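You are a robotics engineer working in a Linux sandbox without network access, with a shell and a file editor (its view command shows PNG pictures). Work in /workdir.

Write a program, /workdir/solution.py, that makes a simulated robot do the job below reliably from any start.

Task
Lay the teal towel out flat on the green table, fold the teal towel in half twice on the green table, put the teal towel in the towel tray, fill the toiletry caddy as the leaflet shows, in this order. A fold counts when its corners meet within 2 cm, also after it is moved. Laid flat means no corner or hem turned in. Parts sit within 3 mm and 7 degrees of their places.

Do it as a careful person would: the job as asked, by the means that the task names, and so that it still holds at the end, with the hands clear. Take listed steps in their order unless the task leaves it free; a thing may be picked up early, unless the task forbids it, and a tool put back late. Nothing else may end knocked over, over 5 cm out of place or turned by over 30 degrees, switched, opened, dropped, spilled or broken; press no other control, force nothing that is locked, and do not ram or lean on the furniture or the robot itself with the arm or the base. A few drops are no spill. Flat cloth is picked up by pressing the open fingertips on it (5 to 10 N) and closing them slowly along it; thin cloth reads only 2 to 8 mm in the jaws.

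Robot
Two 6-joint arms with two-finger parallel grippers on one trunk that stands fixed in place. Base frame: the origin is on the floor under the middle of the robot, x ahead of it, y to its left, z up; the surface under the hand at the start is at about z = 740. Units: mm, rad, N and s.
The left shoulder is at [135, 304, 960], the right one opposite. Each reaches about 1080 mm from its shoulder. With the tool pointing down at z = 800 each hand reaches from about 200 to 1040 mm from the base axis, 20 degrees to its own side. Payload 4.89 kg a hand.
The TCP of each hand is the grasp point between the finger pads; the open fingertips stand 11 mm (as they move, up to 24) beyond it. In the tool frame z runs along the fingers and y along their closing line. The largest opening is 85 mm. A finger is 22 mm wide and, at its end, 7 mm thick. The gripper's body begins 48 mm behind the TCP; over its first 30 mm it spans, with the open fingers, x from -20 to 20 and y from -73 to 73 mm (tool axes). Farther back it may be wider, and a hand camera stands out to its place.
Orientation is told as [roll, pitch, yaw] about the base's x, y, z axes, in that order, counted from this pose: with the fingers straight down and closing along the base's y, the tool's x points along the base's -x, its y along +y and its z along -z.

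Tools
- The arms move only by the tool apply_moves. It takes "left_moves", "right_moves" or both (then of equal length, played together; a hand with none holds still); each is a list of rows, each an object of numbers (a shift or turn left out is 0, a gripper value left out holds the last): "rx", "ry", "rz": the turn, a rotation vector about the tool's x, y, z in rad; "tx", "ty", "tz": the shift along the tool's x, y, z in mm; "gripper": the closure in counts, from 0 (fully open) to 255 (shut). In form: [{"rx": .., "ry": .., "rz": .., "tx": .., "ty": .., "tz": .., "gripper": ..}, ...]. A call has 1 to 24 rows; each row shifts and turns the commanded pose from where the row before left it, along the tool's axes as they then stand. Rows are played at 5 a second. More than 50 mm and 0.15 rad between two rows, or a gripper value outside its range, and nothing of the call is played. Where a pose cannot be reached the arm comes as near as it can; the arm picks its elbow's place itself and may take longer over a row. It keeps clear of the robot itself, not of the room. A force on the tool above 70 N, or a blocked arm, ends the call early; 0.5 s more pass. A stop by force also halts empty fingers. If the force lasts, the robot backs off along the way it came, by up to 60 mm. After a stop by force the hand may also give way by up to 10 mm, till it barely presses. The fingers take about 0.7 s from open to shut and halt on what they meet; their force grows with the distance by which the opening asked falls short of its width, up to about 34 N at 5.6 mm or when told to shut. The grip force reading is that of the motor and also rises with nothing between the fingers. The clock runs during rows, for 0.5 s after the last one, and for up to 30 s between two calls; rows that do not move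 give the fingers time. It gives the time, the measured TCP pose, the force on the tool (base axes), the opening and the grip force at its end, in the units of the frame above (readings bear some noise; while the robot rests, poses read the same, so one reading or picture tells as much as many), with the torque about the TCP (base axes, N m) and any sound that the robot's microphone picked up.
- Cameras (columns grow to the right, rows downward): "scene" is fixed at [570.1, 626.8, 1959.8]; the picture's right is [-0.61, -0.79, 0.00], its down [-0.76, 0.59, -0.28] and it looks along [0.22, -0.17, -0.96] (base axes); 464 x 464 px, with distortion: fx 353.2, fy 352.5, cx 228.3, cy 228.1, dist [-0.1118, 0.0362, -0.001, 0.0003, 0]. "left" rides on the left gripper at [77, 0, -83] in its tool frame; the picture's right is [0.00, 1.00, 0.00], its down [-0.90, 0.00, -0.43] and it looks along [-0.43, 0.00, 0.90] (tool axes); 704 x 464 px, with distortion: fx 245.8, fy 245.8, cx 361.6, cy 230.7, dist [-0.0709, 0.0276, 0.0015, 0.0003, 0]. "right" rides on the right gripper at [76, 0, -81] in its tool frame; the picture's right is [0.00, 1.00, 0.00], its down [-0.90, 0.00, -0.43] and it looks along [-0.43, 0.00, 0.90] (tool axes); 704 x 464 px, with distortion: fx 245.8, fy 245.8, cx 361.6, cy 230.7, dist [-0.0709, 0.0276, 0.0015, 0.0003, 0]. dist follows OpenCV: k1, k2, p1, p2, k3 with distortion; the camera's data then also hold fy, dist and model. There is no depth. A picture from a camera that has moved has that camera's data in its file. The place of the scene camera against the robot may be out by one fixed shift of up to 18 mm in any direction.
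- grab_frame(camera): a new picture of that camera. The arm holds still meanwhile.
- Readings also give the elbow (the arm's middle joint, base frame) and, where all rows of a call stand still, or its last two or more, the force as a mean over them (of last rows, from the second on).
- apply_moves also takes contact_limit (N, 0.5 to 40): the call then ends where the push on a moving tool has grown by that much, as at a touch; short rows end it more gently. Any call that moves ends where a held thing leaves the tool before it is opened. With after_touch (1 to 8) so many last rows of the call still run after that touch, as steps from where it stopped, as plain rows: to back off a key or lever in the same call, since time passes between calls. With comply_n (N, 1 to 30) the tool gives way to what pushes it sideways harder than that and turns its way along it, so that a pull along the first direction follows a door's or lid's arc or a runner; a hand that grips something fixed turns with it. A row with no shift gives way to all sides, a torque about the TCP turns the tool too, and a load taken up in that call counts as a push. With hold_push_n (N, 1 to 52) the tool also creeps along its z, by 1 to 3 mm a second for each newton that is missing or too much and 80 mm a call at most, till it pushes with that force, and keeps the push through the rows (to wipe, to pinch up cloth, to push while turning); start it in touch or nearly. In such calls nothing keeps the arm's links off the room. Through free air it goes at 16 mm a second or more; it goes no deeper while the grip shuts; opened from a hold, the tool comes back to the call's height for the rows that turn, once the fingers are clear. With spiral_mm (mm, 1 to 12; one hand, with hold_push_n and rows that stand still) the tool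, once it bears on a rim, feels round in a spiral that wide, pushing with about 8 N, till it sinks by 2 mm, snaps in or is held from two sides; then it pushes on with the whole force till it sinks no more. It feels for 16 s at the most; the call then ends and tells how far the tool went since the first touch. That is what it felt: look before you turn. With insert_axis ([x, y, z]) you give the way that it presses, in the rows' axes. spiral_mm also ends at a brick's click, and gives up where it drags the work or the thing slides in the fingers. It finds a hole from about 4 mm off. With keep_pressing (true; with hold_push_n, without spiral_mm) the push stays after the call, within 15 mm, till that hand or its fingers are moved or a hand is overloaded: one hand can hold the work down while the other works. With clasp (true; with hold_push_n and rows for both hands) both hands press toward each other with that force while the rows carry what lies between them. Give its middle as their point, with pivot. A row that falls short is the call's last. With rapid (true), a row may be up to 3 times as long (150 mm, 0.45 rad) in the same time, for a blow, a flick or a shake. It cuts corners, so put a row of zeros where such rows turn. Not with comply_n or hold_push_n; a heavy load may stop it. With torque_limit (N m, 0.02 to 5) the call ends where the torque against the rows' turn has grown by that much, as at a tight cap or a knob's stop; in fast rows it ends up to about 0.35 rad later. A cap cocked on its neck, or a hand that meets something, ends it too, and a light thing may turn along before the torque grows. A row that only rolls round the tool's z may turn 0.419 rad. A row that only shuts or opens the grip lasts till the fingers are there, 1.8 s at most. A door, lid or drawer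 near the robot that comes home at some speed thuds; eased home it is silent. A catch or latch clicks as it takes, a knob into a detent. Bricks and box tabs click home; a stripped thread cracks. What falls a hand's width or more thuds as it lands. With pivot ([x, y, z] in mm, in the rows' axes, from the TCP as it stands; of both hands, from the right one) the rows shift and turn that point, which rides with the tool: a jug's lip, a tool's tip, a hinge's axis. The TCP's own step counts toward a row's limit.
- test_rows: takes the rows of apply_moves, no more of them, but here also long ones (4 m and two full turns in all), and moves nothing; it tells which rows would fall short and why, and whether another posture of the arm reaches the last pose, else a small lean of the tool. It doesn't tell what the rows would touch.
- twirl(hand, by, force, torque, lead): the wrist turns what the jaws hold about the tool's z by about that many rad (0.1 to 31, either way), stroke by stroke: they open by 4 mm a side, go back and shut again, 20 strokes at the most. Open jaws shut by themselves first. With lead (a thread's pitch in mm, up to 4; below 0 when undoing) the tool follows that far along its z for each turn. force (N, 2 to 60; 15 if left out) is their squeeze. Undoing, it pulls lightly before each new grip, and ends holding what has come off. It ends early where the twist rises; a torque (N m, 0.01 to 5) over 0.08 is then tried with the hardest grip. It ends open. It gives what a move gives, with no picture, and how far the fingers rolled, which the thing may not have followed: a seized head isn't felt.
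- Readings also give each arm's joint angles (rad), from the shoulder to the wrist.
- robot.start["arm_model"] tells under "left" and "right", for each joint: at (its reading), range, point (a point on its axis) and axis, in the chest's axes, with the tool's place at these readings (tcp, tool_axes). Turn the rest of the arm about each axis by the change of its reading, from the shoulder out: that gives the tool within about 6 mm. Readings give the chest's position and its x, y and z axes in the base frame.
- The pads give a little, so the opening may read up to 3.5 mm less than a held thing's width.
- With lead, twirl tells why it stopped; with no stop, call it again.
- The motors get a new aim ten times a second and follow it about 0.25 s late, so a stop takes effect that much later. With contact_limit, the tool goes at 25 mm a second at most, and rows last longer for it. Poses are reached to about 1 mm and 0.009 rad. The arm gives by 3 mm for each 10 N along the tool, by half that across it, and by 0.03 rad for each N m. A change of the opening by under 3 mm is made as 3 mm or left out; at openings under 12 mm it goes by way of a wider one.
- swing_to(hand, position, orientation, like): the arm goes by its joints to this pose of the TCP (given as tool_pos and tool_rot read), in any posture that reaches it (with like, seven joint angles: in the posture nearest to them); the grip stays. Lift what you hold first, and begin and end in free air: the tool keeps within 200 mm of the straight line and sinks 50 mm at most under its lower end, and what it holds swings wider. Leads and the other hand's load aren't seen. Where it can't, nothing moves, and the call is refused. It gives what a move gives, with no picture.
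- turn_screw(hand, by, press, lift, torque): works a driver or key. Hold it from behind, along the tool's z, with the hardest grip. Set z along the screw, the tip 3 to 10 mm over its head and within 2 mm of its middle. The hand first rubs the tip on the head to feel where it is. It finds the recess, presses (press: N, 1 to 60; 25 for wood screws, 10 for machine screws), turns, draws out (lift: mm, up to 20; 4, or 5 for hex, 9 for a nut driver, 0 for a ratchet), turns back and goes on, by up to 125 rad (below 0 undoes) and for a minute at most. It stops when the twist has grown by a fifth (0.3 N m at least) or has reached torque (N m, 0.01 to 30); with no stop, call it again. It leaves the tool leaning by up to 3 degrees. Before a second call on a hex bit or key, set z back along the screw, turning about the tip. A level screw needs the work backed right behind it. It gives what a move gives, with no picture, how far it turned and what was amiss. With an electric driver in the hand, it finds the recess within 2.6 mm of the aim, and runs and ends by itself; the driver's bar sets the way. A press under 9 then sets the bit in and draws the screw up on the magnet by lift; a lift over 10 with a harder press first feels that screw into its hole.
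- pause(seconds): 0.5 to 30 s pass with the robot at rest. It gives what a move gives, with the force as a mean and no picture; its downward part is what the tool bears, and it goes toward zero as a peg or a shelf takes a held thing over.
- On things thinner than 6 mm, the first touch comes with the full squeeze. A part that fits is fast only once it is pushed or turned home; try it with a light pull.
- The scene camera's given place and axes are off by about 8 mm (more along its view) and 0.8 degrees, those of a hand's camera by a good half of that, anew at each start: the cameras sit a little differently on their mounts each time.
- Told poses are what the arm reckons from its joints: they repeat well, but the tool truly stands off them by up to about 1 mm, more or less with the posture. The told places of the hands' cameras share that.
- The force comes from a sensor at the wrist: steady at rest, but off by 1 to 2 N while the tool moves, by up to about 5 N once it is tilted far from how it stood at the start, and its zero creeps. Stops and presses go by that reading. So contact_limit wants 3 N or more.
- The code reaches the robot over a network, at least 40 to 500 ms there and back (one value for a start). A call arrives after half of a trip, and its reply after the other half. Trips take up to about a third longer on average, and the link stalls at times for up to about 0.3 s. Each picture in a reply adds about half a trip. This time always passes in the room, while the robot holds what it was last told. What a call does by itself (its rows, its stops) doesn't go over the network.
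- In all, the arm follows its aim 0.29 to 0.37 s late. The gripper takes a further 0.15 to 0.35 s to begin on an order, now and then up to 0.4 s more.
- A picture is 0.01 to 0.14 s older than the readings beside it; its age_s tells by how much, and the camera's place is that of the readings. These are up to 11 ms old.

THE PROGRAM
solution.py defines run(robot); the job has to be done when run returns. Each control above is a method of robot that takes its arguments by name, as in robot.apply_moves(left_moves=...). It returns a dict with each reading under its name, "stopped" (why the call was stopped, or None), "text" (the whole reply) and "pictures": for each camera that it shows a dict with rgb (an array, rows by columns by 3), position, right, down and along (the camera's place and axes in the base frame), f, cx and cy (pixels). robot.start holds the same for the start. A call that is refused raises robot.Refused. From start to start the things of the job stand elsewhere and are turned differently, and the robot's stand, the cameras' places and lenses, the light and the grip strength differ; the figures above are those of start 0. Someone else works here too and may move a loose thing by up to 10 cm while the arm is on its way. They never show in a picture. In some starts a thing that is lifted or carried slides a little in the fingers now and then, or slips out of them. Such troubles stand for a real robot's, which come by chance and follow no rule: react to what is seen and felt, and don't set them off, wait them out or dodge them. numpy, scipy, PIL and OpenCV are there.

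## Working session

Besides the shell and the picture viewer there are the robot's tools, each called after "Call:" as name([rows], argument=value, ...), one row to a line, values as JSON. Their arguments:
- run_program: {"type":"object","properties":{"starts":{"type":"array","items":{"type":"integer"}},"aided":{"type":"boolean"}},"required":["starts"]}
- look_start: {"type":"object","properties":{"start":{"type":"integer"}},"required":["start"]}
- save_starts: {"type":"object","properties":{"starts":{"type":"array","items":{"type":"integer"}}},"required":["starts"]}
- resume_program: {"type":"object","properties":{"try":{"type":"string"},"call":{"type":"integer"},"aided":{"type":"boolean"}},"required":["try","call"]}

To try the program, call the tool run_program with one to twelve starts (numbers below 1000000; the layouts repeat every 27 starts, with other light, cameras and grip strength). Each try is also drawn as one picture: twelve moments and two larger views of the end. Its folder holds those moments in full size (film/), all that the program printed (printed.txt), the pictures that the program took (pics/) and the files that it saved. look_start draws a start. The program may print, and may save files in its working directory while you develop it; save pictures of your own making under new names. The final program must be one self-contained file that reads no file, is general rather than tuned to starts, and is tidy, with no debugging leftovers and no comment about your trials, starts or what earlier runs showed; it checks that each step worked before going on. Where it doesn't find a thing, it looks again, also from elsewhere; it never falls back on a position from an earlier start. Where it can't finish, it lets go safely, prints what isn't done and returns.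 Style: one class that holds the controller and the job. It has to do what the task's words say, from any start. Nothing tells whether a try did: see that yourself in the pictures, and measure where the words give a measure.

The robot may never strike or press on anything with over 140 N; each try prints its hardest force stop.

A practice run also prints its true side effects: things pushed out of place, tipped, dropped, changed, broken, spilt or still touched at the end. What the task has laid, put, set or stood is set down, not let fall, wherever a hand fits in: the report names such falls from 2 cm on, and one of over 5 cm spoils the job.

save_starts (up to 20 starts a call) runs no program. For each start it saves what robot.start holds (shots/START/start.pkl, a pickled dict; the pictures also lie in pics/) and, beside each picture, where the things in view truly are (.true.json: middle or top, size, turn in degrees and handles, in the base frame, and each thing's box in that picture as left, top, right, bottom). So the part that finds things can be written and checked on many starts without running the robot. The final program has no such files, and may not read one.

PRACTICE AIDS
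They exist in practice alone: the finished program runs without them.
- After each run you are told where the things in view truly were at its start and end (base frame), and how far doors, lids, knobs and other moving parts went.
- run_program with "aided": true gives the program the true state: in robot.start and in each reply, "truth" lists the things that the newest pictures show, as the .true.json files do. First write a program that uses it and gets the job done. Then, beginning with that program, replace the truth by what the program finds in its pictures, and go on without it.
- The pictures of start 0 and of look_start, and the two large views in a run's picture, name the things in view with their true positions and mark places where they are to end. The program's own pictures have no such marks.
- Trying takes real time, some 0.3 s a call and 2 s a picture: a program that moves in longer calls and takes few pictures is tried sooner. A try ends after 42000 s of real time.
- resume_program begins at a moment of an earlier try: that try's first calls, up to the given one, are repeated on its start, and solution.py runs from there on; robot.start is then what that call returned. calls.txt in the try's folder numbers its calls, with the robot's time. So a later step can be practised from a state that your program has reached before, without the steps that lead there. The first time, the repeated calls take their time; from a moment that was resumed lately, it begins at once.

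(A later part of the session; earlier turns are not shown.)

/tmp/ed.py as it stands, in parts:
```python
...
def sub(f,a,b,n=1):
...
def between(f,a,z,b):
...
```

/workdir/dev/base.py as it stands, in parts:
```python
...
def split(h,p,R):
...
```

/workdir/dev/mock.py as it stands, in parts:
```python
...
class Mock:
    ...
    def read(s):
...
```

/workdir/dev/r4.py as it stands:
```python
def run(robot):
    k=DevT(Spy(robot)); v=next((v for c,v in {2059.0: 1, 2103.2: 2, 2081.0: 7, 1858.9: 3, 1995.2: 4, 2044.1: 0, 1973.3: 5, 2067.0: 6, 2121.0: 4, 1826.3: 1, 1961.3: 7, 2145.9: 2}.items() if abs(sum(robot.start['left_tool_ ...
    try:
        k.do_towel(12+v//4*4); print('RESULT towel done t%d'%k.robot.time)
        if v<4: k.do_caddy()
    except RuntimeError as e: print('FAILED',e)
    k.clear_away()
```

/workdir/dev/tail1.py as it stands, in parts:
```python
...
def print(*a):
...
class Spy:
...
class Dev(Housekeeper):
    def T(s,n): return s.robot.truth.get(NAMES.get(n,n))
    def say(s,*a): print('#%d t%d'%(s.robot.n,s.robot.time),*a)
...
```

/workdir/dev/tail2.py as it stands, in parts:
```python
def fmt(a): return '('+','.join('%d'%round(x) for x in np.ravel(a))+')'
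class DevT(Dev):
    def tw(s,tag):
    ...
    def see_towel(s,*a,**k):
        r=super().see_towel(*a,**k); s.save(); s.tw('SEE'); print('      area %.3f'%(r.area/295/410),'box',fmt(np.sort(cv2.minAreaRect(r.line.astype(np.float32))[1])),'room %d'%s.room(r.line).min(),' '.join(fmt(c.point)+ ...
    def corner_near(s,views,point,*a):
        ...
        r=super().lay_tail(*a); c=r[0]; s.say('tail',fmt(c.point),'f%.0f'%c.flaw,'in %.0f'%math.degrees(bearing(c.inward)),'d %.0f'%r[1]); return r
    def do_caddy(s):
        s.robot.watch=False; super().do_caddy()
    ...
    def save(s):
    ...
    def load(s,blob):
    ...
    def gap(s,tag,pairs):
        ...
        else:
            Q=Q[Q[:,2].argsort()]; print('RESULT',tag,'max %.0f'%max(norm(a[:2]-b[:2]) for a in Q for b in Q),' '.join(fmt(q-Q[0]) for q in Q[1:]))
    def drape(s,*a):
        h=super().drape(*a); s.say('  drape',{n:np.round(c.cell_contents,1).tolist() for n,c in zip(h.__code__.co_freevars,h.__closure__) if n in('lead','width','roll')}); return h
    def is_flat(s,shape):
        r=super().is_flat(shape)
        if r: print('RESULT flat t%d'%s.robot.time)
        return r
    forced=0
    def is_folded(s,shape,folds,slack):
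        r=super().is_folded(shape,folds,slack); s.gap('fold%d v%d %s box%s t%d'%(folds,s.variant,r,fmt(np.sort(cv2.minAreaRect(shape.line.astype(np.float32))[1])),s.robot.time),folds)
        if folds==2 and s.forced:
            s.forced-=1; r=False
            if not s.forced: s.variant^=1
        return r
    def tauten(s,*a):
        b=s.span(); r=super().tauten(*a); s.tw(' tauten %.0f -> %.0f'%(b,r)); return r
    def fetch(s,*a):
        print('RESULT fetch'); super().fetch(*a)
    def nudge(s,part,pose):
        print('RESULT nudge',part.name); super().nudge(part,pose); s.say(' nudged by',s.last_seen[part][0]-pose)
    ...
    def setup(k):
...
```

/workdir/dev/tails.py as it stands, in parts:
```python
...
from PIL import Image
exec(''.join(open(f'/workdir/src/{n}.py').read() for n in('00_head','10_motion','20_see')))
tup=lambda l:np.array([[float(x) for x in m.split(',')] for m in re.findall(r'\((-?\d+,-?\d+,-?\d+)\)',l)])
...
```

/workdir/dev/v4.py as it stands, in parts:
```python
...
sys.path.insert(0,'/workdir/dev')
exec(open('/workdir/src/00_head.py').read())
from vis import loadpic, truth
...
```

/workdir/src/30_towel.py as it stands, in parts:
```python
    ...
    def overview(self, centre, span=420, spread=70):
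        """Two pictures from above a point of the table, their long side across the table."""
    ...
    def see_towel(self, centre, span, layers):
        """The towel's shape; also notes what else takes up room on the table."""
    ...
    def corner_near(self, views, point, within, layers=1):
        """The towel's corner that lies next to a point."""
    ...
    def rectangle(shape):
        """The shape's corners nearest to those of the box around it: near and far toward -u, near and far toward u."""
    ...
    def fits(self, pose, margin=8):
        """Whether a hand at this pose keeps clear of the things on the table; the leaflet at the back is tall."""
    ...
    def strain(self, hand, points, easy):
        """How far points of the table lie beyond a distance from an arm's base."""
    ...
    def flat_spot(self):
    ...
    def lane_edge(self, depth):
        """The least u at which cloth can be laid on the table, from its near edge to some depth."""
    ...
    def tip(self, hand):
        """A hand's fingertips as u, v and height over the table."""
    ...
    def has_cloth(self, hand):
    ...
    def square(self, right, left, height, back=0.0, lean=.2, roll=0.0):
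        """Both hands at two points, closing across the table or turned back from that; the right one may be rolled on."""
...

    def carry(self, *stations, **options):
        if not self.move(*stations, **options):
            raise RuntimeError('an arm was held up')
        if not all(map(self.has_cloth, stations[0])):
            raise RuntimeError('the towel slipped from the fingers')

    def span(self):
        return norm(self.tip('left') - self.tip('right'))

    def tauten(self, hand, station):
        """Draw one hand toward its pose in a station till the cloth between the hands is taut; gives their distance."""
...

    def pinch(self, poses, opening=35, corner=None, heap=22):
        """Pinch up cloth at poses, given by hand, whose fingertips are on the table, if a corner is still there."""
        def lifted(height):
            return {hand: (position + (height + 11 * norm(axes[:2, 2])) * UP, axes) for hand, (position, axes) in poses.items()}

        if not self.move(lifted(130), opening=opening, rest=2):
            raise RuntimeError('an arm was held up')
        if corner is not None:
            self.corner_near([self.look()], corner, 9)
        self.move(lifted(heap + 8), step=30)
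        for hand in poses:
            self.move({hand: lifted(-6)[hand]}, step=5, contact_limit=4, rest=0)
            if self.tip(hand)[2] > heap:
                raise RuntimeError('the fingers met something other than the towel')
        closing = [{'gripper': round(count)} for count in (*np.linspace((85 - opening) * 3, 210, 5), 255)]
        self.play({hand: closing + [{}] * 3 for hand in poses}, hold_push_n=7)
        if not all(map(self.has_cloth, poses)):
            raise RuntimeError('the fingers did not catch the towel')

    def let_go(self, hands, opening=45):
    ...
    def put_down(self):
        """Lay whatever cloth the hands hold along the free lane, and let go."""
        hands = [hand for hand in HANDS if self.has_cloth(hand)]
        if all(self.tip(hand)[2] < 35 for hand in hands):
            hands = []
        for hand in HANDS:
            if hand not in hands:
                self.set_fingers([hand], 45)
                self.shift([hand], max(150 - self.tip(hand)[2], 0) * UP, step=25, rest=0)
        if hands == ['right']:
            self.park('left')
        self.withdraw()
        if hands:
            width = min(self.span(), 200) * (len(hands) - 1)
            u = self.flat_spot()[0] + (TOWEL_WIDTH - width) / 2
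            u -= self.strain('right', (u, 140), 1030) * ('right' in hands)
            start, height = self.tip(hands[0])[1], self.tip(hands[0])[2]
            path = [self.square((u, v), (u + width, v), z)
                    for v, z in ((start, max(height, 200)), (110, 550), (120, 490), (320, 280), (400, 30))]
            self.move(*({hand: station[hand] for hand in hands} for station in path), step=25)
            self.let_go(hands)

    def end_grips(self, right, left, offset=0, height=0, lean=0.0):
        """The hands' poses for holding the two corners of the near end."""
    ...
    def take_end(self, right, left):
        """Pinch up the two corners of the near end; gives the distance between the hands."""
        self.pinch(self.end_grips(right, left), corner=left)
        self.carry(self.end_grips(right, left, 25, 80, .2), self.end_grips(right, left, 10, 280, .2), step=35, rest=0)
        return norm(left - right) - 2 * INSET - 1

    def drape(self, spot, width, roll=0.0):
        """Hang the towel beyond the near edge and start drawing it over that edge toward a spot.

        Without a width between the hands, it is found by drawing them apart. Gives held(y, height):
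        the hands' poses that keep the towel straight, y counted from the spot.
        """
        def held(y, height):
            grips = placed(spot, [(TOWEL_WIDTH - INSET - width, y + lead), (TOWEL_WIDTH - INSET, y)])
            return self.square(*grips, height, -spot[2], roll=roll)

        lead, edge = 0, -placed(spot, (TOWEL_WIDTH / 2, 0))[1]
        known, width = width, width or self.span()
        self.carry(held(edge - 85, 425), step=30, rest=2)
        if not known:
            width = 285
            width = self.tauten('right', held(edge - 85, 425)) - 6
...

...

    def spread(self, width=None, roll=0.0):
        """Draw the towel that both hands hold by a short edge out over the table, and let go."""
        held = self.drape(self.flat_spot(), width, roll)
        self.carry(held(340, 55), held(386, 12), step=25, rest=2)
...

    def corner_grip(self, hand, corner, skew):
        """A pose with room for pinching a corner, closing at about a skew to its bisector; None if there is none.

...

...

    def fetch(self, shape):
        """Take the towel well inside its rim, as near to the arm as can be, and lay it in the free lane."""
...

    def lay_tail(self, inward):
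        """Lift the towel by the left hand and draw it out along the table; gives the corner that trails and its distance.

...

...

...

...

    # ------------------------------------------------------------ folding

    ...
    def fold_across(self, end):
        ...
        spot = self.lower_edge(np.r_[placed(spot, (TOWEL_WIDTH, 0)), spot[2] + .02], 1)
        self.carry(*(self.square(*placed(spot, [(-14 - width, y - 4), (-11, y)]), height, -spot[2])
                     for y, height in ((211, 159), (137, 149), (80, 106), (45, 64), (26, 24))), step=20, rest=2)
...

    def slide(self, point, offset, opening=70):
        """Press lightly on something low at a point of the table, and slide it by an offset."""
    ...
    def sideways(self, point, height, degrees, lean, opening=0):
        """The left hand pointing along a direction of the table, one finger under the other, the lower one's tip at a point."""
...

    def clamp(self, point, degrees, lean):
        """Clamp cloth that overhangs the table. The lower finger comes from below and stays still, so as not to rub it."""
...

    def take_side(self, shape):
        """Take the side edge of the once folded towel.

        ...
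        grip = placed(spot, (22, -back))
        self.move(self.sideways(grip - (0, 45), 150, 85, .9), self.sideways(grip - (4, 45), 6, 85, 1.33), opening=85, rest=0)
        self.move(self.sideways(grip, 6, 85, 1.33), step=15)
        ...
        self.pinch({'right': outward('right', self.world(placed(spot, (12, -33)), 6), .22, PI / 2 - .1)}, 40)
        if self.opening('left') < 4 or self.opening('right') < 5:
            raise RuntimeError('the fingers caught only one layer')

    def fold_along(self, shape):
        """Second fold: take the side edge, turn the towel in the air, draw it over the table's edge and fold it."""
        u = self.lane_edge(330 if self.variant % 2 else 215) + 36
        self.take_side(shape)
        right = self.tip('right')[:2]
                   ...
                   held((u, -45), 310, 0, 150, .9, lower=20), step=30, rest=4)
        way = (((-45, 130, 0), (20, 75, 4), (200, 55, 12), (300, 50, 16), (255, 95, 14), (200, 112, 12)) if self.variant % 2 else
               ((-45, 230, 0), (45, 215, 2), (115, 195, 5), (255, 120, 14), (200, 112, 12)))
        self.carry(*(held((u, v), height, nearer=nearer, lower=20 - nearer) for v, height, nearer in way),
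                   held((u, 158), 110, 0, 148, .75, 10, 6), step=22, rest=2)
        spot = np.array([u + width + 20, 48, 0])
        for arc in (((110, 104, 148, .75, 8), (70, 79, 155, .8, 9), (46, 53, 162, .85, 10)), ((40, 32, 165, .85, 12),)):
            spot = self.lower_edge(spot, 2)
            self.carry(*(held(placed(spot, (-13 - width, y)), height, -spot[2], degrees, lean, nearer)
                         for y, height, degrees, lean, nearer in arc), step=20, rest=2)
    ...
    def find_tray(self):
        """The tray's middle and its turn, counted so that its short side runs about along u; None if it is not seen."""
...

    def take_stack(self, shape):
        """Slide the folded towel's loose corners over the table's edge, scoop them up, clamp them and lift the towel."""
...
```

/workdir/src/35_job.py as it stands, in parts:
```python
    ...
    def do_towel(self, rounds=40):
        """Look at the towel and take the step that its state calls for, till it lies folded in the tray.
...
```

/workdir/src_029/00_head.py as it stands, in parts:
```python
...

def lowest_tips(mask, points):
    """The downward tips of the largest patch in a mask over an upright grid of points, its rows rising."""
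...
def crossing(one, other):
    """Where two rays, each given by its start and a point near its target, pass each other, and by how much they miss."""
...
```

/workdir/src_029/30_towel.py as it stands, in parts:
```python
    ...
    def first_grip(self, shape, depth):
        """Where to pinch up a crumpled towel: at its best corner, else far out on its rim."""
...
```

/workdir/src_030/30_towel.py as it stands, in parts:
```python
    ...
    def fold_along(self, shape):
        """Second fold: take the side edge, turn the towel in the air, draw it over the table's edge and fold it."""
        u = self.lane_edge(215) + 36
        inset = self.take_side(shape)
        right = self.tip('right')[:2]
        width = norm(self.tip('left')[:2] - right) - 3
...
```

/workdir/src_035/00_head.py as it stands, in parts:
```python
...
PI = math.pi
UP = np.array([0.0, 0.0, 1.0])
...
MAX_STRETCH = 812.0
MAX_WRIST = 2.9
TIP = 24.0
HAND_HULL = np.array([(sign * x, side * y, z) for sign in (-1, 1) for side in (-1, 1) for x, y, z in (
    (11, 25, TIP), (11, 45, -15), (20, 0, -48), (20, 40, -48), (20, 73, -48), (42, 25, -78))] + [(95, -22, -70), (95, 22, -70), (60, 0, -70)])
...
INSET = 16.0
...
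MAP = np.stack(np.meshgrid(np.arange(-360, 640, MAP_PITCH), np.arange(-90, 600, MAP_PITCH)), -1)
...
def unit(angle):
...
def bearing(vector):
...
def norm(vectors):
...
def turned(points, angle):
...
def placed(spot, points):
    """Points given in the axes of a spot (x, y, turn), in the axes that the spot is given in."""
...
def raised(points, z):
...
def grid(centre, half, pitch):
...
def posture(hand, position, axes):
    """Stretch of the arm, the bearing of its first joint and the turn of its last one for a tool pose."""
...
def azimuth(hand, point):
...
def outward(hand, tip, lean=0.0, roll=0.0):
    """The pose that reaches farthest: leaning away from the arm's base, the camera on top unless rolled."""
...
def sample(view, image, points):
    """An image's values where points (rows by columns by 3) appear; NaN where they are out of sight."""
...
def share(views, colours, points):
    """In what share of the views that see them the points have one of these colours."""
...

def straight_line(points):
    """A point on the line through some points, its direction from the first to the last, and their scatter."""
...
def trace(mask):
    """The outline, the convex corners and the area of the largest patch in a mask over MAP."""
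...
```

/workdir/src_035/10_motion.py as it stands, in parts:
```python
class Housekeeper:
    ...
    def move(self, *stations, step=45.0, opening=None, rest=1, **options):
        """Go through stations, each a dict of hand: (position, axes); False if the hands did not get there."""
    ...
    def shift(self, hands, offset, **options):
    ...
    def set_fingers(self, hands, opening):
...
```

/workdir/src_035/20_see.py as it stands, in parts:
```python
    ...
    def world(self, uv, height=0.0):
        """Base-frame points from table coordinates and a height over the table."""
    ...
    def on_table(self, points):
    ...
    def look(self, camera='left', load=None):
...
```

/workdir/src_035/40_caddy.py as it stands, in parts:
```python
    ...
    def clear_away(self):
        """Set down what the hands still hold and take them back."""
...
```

```bash
cd /workdir; python3 - <<'E'
exec(open('/tmp/ed.py').read())
f='30_towel.py'
old=open('/workdir/src_029/00_head.py').read()
fn=old[old.index('def lowest_tips'):old.index('def straight_line')]
sub('00_head.py','def straight_line(',fn+'def straight_line(')
between(f,'    def carry(','    def span(','''    def carry(self, *stations, **options):
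        arrived = self.move(*stations, **options)
        if not all(map(self.has_cloth, stations[0])) or 'left the tool' in (self.reading['stopped'] or ''):
            raise RuntimeError('the towel slipped from the fingers')
        if not arrived:
            raise RuntimeError('an arm was held up')

''')
sub(f,'def pinch(self, poses, opening=35, corner=None, heap=22):','def pinch(self, poses, opening=35, corner=None, heap=22, creep=0.0):')
sub(f,'''        closing = [{'gripper\'''','''        if creep:
            self.shift(poses, raised(creep * unit(self.heading), 0), hold_push_n=7)
        closing = [{'gripper\'''')
sub(f,'self.tip(hand)[2] < 35 for','self.tip(hand)[2] < 62 for')
sub(f,'def drape(self, spot, width, roll=0.0):','def drape(self, spot, width):')
sub(f,'return self.square(*grips, height, -spot[2], roll=roll)','return self.square(*grips, height, -spot[2], roll=0 if known else PI / 2)')
sub(f,'def spread(self, width=None, roll=0.0):','def spread(self, width=None):')
sub(f,'self.drape(self.flat_spot(), width, roll)','self.drape(self.flat_spot(), width)')
between(f,'    def corner_grip(','    # ------------------------------------------------------------ folding','''    def first_grip(self, shape, skip):
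        """A pose for pinching up a crumpled towel: inside a sharp corner if there is room, else well inside its rim."""
        rim = (shape.line + .45 * (shape.line.mean(0) - shape.line))[::20]
        points = [corner.point + 44 * corner.inward for corner in sorted(shape.corners, key=lambda corner: corner.flaw) if corner.flaw < 12]
        points += sorted(rim, key=lambda point: -norm(point - rim.mean(0)))
        points = [point for point in points if point[1] > 30 and cv2.pointPolygonTest(np.float32(shape.line), point.tolist(), True) > 16]
        poses = []
        for point in points:
            rolls = [0] + [PI / 2, -PI / 2, PI] * (not self.strain('left', point, 915))
            options = (outward('left', self.world(point), 0, roll) for roll in rolls if not self.strain('left', point, 1050))
            poses += itertools.islice(filter(self.fits, options), 1)
        if poses:
            return poses[skip % len(poses)]
        return outward('left', self.world(min(points or rim, key=lambda point: norm(point - (0, 200)))))

    def tail_pose(self, tip, lean=1.3, roll=0.0):
        return {'right': outward('right', tip, lean, roll)}

    def find_tail(self, centre):
        """The lowest tip of the towel that hangs near a point in the air, from two pictures; None if it is not seen."""
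        ahead = raised(unit(azimuth('right', centre)), 0)
        aside = np.cross(UP, ahead)
        curtain = centre + grid(0, 200, 1.5) @ np.array([aside, UP])
        rays = []
        for side in (-60, 60):
            self.move(self.tail_pose(centre - 230 * ahead + side * aside, 1.45, .2), opening=85, rest=5)
            view = self.look('right')
            rays.append([(view['position'], tip) for tip in lowest_tips(sample(view, view['tint'], curtain)[..., 0] < -.125, curtain)])
        crossings = [crossing(*pair) for pair in itertools.product(*rays)]
        return min(crossings, key=lambda found: found[0][2] + 5 * found[1] + .5 * norm((found[0] - centre)[:2]), default=[None])[0]

    def take_tail(self):
        """With the right hand, clamp the lowest point of the towel that hangs from the left: that is one of its corners."""
        height, depth = 290, 4
        for _ in range(4):
            tail = self.find_tail(self.world(self.tip('left')[:2], height))
            if tail is None or tail[2] < self.table_z + 150:
                height = 690 - height
                continue
            ahead = raised(unit(azimuth('right', tail)), 0)
            self.move(self.tail_pose(tail - 80 * ahead + 10 * UP), self.tail_pose(tail + 16 * ahead + depth * UP), step=25)
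            self.set_fingers(['right'], 0)
            if self.has_cloth('right'):
                return
            height, depth = tail[2] - self.table_z + 70, depth + 7
        raise RuntimeError("the towel's lowest corner was not caught")

    def open_out(self, shape, attempt):
        """Get hold of a diagonal and draw the two corners that hang below it onto the table; go on with one of them."""
        self.pinch({'left': self.first_grip(shape, attempt)}, 50, heap=55)
        end = np.array([self.flat_spot()[0] + 35, 360, -.35])
        hang = np.array([end[0] + 100, 200])
        hang[0] -= self.strain('right', hang, 1030)
        start = self.tip('left')[:2]
        self.carry(*({'left': outward('left', self.world(*station))}
                     for station in ((start, 130), ((start + hang) / 2, 420), (hang, 580), (hang, 690))), step=35)
        self.take_tail()

        def held(back, height, width):
            return {'right': outward('right', self.world(placed(end, (0, -back)), height), .2),
                    'left': outward('left', self.world(placed(end, (width, -back)), height))}

        self.carry(held(250, 420, self.span() - 30), held(250, 380, self.span() - 30), step=25, rest=4)
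        width = self.tauten('left', held(250, 380, 500)) - 12
        self.carry(*(held(back, height, width) for back, height in ((250, 370), (250, 290), (200, 230), (70, 115), (0, 55))), step=25)
        self.let_go(['left'])
        self.take_flap()

    def take_flap(self):
        """With the left hand, take the corner that shares a short edge with the right hand's; then spread the towel.

        The right hand may hold its corner either way round. It ends turned halfway, so that no hem is wrapped round it.
        """
        right = self.tip('right')[:2]
        shape = trace(share(self.overview(right + (95, -255), 300, 40), ['teal'], self.world(MAP, 3)) > .55)
        corners = [corner for corner in (shape.corners if shape else [])
                   if corner.flaw < 14 and 225 < norm(corner.point - right) < 295 and (right - corner.point)[1] > 150]
        if not corners:
            return self.let_go(['right'])
        corner = min(corners, key=lambda corner: corner.point[0] + 5 * corner.flaw)
        turn = bearing(corner.inward) - PI / 4
        left = corner.point + turned((10, INSET), turn)
        grip = self.square(right, left, 0, PI / 2 - turn)['left']
        if not self.fits(grip, 3):
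            raise RuntimeError('there is no room for taking the corner')
        self.pinch({'left': grip})
        width = min(self.span(), 225)

        def held(offset, height, back):
            return {'right': outward('right', self.world(right + offset, height), .3, PI / 2 - back),
                    'left': self.square(right, right + offset + width * unit(-back), height, back)['left']}

        self.carry({'left': self.square(right, left, 70, PI / 2 - turn)['left'], 'right': self.pose('right')},
                   held((20, -10), 200, .42 * PI), held((25, -70), 380, .2 * PI), held((20, -220), 460, 0), step=30, rest=0)
        self.spread()

''')
# fold 1
sub(f,'''        self.pinch(self.end_grips(right, left), corner=left)
''','''        self.pinch(self.end_grips(right, left), corner=left)
        lean = norm(self.pose('right')[1][:2, 2])
''')
sub(f,'return norm(left - right) - 2 * INSET - 1','return norm(left - right) - 2 * INSET + 8 * lean')
sub(f,'[(-14 - width, y - 4), (-11, y)]','[(-15 - width, y - 4), (-12, y)]')
# clamp
between(f,'    def clamp(','    def take_side(','''    def clamp(self, point, degrees, lean, run):
        """Clamp cloth that overhangs the table. The lower finger comes from below and stays still, so as not to rub it."""
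        start = point - run * unit(math.radians(degrees))
        if not (self.move(self.sideways(start, 110, degrees, .9, 85), self.sideways(start, -32, degrees, 1.2, 85), opening=85, rest=0)
                and self.move(*(self.sideways(point, height, degrees, lean, 85) for height in (-32, -3)), step=15)):
            raise RuntimeError('an arm was held up')
        for opening in (68, 48, 28, 0):
            self.move(self.sideways(point, 0, degrees, lean, max(opening, 8)), opening=opening)

''')
between(f,"        self.move(self.sideways(grip - (0, 45), 150","        if self.opening('left') < 4",'''        degrees = next(degrees for degrees in range(85, 180)
                       if self.strain('left', grip - 266 * unit(math.radians(degrees)), NEAREST_WRIST))
        self.clamp(grip, degrees, 1.33, 34)
        pose = outward('right', self.world(placed(spot, (12, -33)), 6), .22, PI / 2 - .1)
        self.pinch({'right': pose}, 40, creep=5 * (norm(pose[1][:2, 2]) > .25))
''')
sub('00_head.py','MAX_WRIST = 2.9\n','MAX_WRIST = 2.9\nNEAREST_WRIST = 342.0\n')
sub(f,'''        u = self.lane_edge(330 if self.variant % 2 else 215) + 36
''','''        u = self.lane_edge(215) + 36
        u -= self.strain('right', (u + 30, 90), 1060)
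''')
between(f,"        way = (((-45, 130, 0)","                   held((u, 158)",'''        self.carry(*(held((u, v), height, nearer=nearer, lower=20 - nearer)
                     for v, height, nearer in ((-45, 230, 0), (45, 215, 2), (115, 195, 5), (255, 120, 14), (200, 112, 12))),
''')
sub(f,'((40, 32, 165, .85, 12),)','((33, 32, 165, .85, 12),)')
sub(f,'placed(spot, (-13 - width, y)), height, -spot[2], degrees','placed(spot, (-17 - width, y)), height, -spot[2], degrees')
between(f,'    def take_stack(',None,'') if 0 else None
s=open('/workdir/src/'+f).read()
s=s[:s.index('    def take_stack(')]+'''    def take_stack(self, shape, degrees):
        """Slide the folded towel's loose corners over the table's edge, clamp them from a direction and lift the towel."""
        corner = self.rectangle(shape)[2].point
        self.slide(corner + (-95, 65), (0, -39 - corner[1]))
        corner = self.corner_near(self.overview(corner * (1, 0) + (-40, 0), 240, 30), (corner[0], -36), 50, 2)[0].point
        if not -50 < corner[1] < -27:
            raise RuntimeError('the towel did not slide as far as it should')
        grip = np.array([corner[0] - 32, -2.5 + 11 * math.cos(math.radians(degrees))])
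        self.clamp(grip, degrees, 1.2, 55)
        self.carry(*(self.sideways(grip + ahead * unit(2.4), height, degrees, 1.2)
                     for ahead, height in ((5, 40), (25, 90), (65, 165), (80, 245))), step=20)

    def put_in_tray(self, shape):
        """Lay the folded towel into the tray, on a curve that draws first its long and then its short edge straight."""
        tray = self.find_tray()
        if tray is None:
            raise RuntimeError('the towel tray was not found')

        def held(x, y, height, lean=1.2, back=0, opening=0):
            point = placed(tray, (x - 97, y - 128) + (54 - back) * unit(math.radians(slant)))
            return self.sideways(point, height, math.degrees(tray[2]) + slant, lean, opening)

        for slant in range(58, 34, -2):
            if (posture('left', *held(56, 155, 200)['left'])[0] < MAX_STRETCH
                    or tray[2] + math.radians(slant) < self.heading - azimuth('left', self.world(tray[:2])) + .15):
                break
        self.take_stack(shape, 90 + slant)
        self.carry(held(12, 70, 235), held(12, 70, 228), step=30, rest=6)
        self.carry(*(held(*station) for station in (
            (33, 112, 228), (54, 155, 224), (56, 155, 195), (66, 130, 160), (76, 100, 130), (78, 66, 103),
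            (62, 35, 78), (32, 12, 58, 1.1), (0, 0, 44, 1.05))), step=49, rest=2)
        for release in ((40, 1.05, 0, 40), (26, .85, 8, 45), (16, .6, 18, 50), (18, .4, 40, 60), (26, .3, 52, 60), (110, .3, 58, 60)):
            self.move(held(0, 0, *release), opening=release[3], step=14)
        return tray[:2]
'''
open('/workdir/src/'+f,'w').write(s)

t=open('/workdir/dev/tail2.py').read()
a=t.index('    def lay_tail('); b=t.index('    def do_caddy(')
t=t[:a]+'''    def find_tail(s,*a):
        r=super().find_tail(*a); K=np.array(s.T('teal towel')['own_corners']); K=K[K[:,2].argmin()]
        s.tw('tailseen '+('None' if r is None else fmt(np.r_[s.on_table(r),r[2]-740])+' err'+fmt(np.r_[s.on_table(r)-s.on_table(K),r[2]-K[2]]))+' |'); return r
    def take_tail(s):
        super().take_tail(); K=np.array(s.T('teal towel')['own_corners']); d=lambda h:np.sort(norm(np.c_[s.on_table(K),K[:,2]-740]-s.tip(h)))
        s.say('tail r%s o%.1f'%(fmt(s.tip('right')),s.opening('right')),'R to corners',fmt(d('right')),'L',fmt(d('left')))
    def take_stack(s,*a):
        super().take_stack(*a); s.gap('lifted D%d'%a[1],2)
'''+t[b:]
a=t.index('    def fetch('); b=t.index('    def nudge(')
t=t[:a]+t[b:]
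t=t.replace("s.gap('fold%d v%d %s box%s t%d'%(folds,s.variant,r,","s.gap('fold%d%s %s box%s t%d'%(folds,'T'*(slack>15),r,")
t=t.replace('''        if folds==2 and s.forced:
            s.forced-=1; r=False
            if not s.forced: s.variant^=1
''','''        if folds==2 and s.forced and (slack>15)==s.late:
            s.forced-=1; r=False
''').replace("    forced=0\n","    forced=0; late=False; limit=1e9\n")
t=t.replace("        r=super().see_towel(*a,**k); s.save();","        if s.robot.time>s.limit and a[2]==1: raise RuntimeError('time')\n        r=super().see_towel(*a,**k); s.save();")
open('/workdir/dev/tail2.py','w').write(t)
E
cat > dev/mk.py <<'E'
import sys,pickle
# usage: mk.py LIMIT start:variant ...   0 towel only, 1 forced redo after fold 2, 2 forced redo after stow, 3 with caddy
key=lambda n: round(sum(pickle.load(open(f'/workdir/shots/{n}/start.pkl','rb'))['left_tool_pos']),1)
var={key(a.split(':')[0]):int(a.split(':')[1]) for a in sys.argv[2:]}
open('/workdir/dev/r4.py','w').write(f'''def run(robot):
    k=DevT(Spy(robot)); v=next((v for c,v in {var}.items() if abs(sum(robot.start['left_tool_pos'])-c)<.4),0); k.forced=2*(v in(1,2)); k.late=v==2; k.limit={sys.argv[1]}; k.setup()
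    try:
        k.do_towel(); print('RESULT towel done t%d'%k.robot.time)
        if v==3: k.do_caddy()
    except RuntimeError as e: print('FAILED',e)
    k.clear_away()
''')
E
cat dev/mock.py | cut -c1-230
```

```text
import sys,os; sys.path.insert(0,'/workdir'); sys.path.insert(0,'/workdir/dev'); os.chdir('/tmp')
import solution as S
from solution import *
import builtins; print=builtins.print
from vis import truth
import inspect as I
class Mock:
    Refused=Exception
    def __init__(s):
        s.P={'left':[np.array([450.,510,1090]),TOOL_DOWN.copy(),85],'right':[np.array([440.,-420,1070]),attitude(1.5),85]}; s.t=0; s.start=s.read(); s.seen=set()
    def read(s):
        r={'stopped':None,'time':s.t,'text':''}
        for h,(p,R,o) in s.P.items():
            r[h+'_tool_pos']=p.tolist(); r[h+'_tool_rot']=Rotation.from_matrix(R@TOOL_DOWN).as_euler('xyz').tolist(); r[h+'_opening']=o; r[h+'_force']=[0,0,0]; r[h+'_gripper_force']=20
        return r
    def apply_moves(s,**k):
        for h in HANDS:
            for row in k.get(h+'_moves',[]):
                p,R,o=s.P[h]; t=np.array([row.get(a,0) for a in('tx','ty','tz')]); r=np.array([row.get(a,0) for a in('rx','ry','rz')])
                assert norm(t)<=50*(3 if k.get('rapid') else 1) and norm(r)<=.15,(t,r)
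                p=p+R@t; R=R@Rotation.from_rotvec(r).as_matrix()
                if k.get('contact_limit') and p[2]+24*R[2,2]<742 and abs(R[2,2])>.7: p=p+(0,0,742-p[2]-24*R[2,2])
                if 'gripper' in row: assert 0<=row['gripper']<=255; o=max(85-row['gripper']/3,8)
                s.P[h]=[p,R,o]; st,_,w=posture(h,p,R)
                if st>817 or abs(w)>2.97 or st<170:
                    f=[(x.function,x.lineno) for x in I.stack() if x.filename.endswith('solution.py') and x.function not in('call','play','move','carry','go','shift')][:2]
                    if (h,str(f)) not in s.seen: s.seen.add((h,str(f))); print('   reach',h,int(st),round(w,2),f,K.on_table(p).round(),int(p[2]-740))
        s.t+=.2*max(len(v) for a,v in k.items() if a.endswith('moves'))+.8
        return s.read()
def rect(u,v,a,b): return trace(outside(MAP-(u+a/2,v+b/2),(a,b))<0)
for i in map(int,sys.argv[1:]):
    T=truth(i); K=k=Housekeeper(Mock()); k.heading=PI/4; k.origin=np.array(T['green table']['top'][:2])-421*unit(-PI/4)
    def box(t,size): return outside(turned(k.world(MAP)[...,:2]-t.get('top',t.get('centre'))[:2],-math.radians(t['yaw'])),size)<0
    taken=box(T['towel tray inside'],(240,300))|box(T['toiletries board'],(220,345))|box(T['toiletry caddy'],(200,122))|(MAP[...,1]>550)
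    k.clearance=MAP_PITCH*(ndimage.distance_transform_edt(~taken)-ndimage.distance_transform_edt(taken)); c=T['toiletry caddy']; k.caddy=np.r_[c['centre'][:2],769,math.radians(c['yaw'])]
    k.last_seen={p:(np.r_[T[n]['centre'][:2],T[n]['foot_top_z'][1],math.radians(T[n]['yaw'])],False) for p,n in zip(PARTS,NAMES.values())}
    k.look=lambda c='left':None
    fs=k.flat_spot(); fo=k.fold_spot(); print(i,'flat',fs*[1,1,57.3],'fold',fo*[1,1,57.3])
    k.look=lambda c='left',load=None:{'position':k.pose(c)[0]+k.pose(c)[1]@(77,0,-83),'tint':None}
    S.share=lambda v,c,p:(norm(p[...,:2]-p[0,len(p[0])//2,:2])<15).astype(float)
    k.variant=i%6; real_trace=S.trace
    def fake_trace(m):
        if I.stack()[1].function!='lay_tail': return real_trace(m)
        return Shape(None,[Corner(np.array([k.lane_edge(100)+20,105.]),unit(.6),3)],1)
    S.trace=fake_trace
    for h in ('right','left'):
        c=T['toiletry caddy']; k.look_at(k.world((-330,270)),330,PI/2,hand=h)
        for turn,lean in ((2.5,0),(.5,0),(.5,.5),(-1.3,.5),(-1.7,0)): k.look_at(np.r_[c['centre'][:2],769],210,turn,lean,h)
        k.park(h)
    def near(views,point,within,layers=1):
        if within==100: s=rect(point[0],point[1],200,100); return k.rectangle(s)[0],s
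        if within==30: s=rect(point[0],point[1]-203,295,203); return k.rectangle(s)[1],s
        s=rect(point[0]-200,point[1],200,100); return k.rectangle(s)[2],s
    k.corner_near=near
    t=T['towel tray inside']; k.find_tray=lambda:np.r_[k.overview(np.array((300,210)),380) and k.on_table(np.array(t['top'])),math.radians(wrap(45-t['yaw'],180))]
    def srect(sp,a,b): return trace(outside(turned(MAP-placed(sp,(a/2,b/2)),-sp[2]),(a,b))<0)
    k.overview(np.array((-20,230)))
    print('   grips',''.join('-' if g is None else 'B' if abs(posture('right',*g)[2])<1.5 else 't' for g in [k.corner_grip('right',Corner(np.array([u,v]),unit(a),3),PI/4) for u,v,a in [(u,v,a) for u in(-195,-170,-145,-120) for v i
    s=srect(fs,295,410); e=k.free_end(s); k.spread(k.take_end(*e)); k.withdraw(); k.overview(np.array((-20,230)))
    print('   lane',k.lane_edge(100),k.lane_edge(215),'room',k.room(s.line).min().round(),k.room(srect(fo,295,205).line).min().round()); assert k.is_flat(s)
    b=k.fold_across(e); k.withdraw(); k.overview(b,330)
    b=k.fold_along(srect(fo,295,205)); k.withdraw(); k.overview(b,260)
    k.overview(k.put_in_tray(rect(b[0]-102,b[1]-74,205,147)),300)
    k.pinch({'left':outward('left',k.world((0,200)))}); k.go(*outward('left',k.world((-80,200),640))); k.put_down()
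    c=T['toiletry caddy']; k.caddy=np.r_[c['centre'][:2],769,math.radians(c['yaw'])]; k.holds=lambda w:True
    k.park('right'); k.circle(k.world((-480,150))[:2],4)
    for a in np.arange(0,6.28,.8):
        k.last_seen[PARTS[0]]=0; k.stand_up(PARTS[0],np.r_[k.world((-485,45),15),a],[])
    print('   time',int(k.robot.t)); S.trace=real_trace
```

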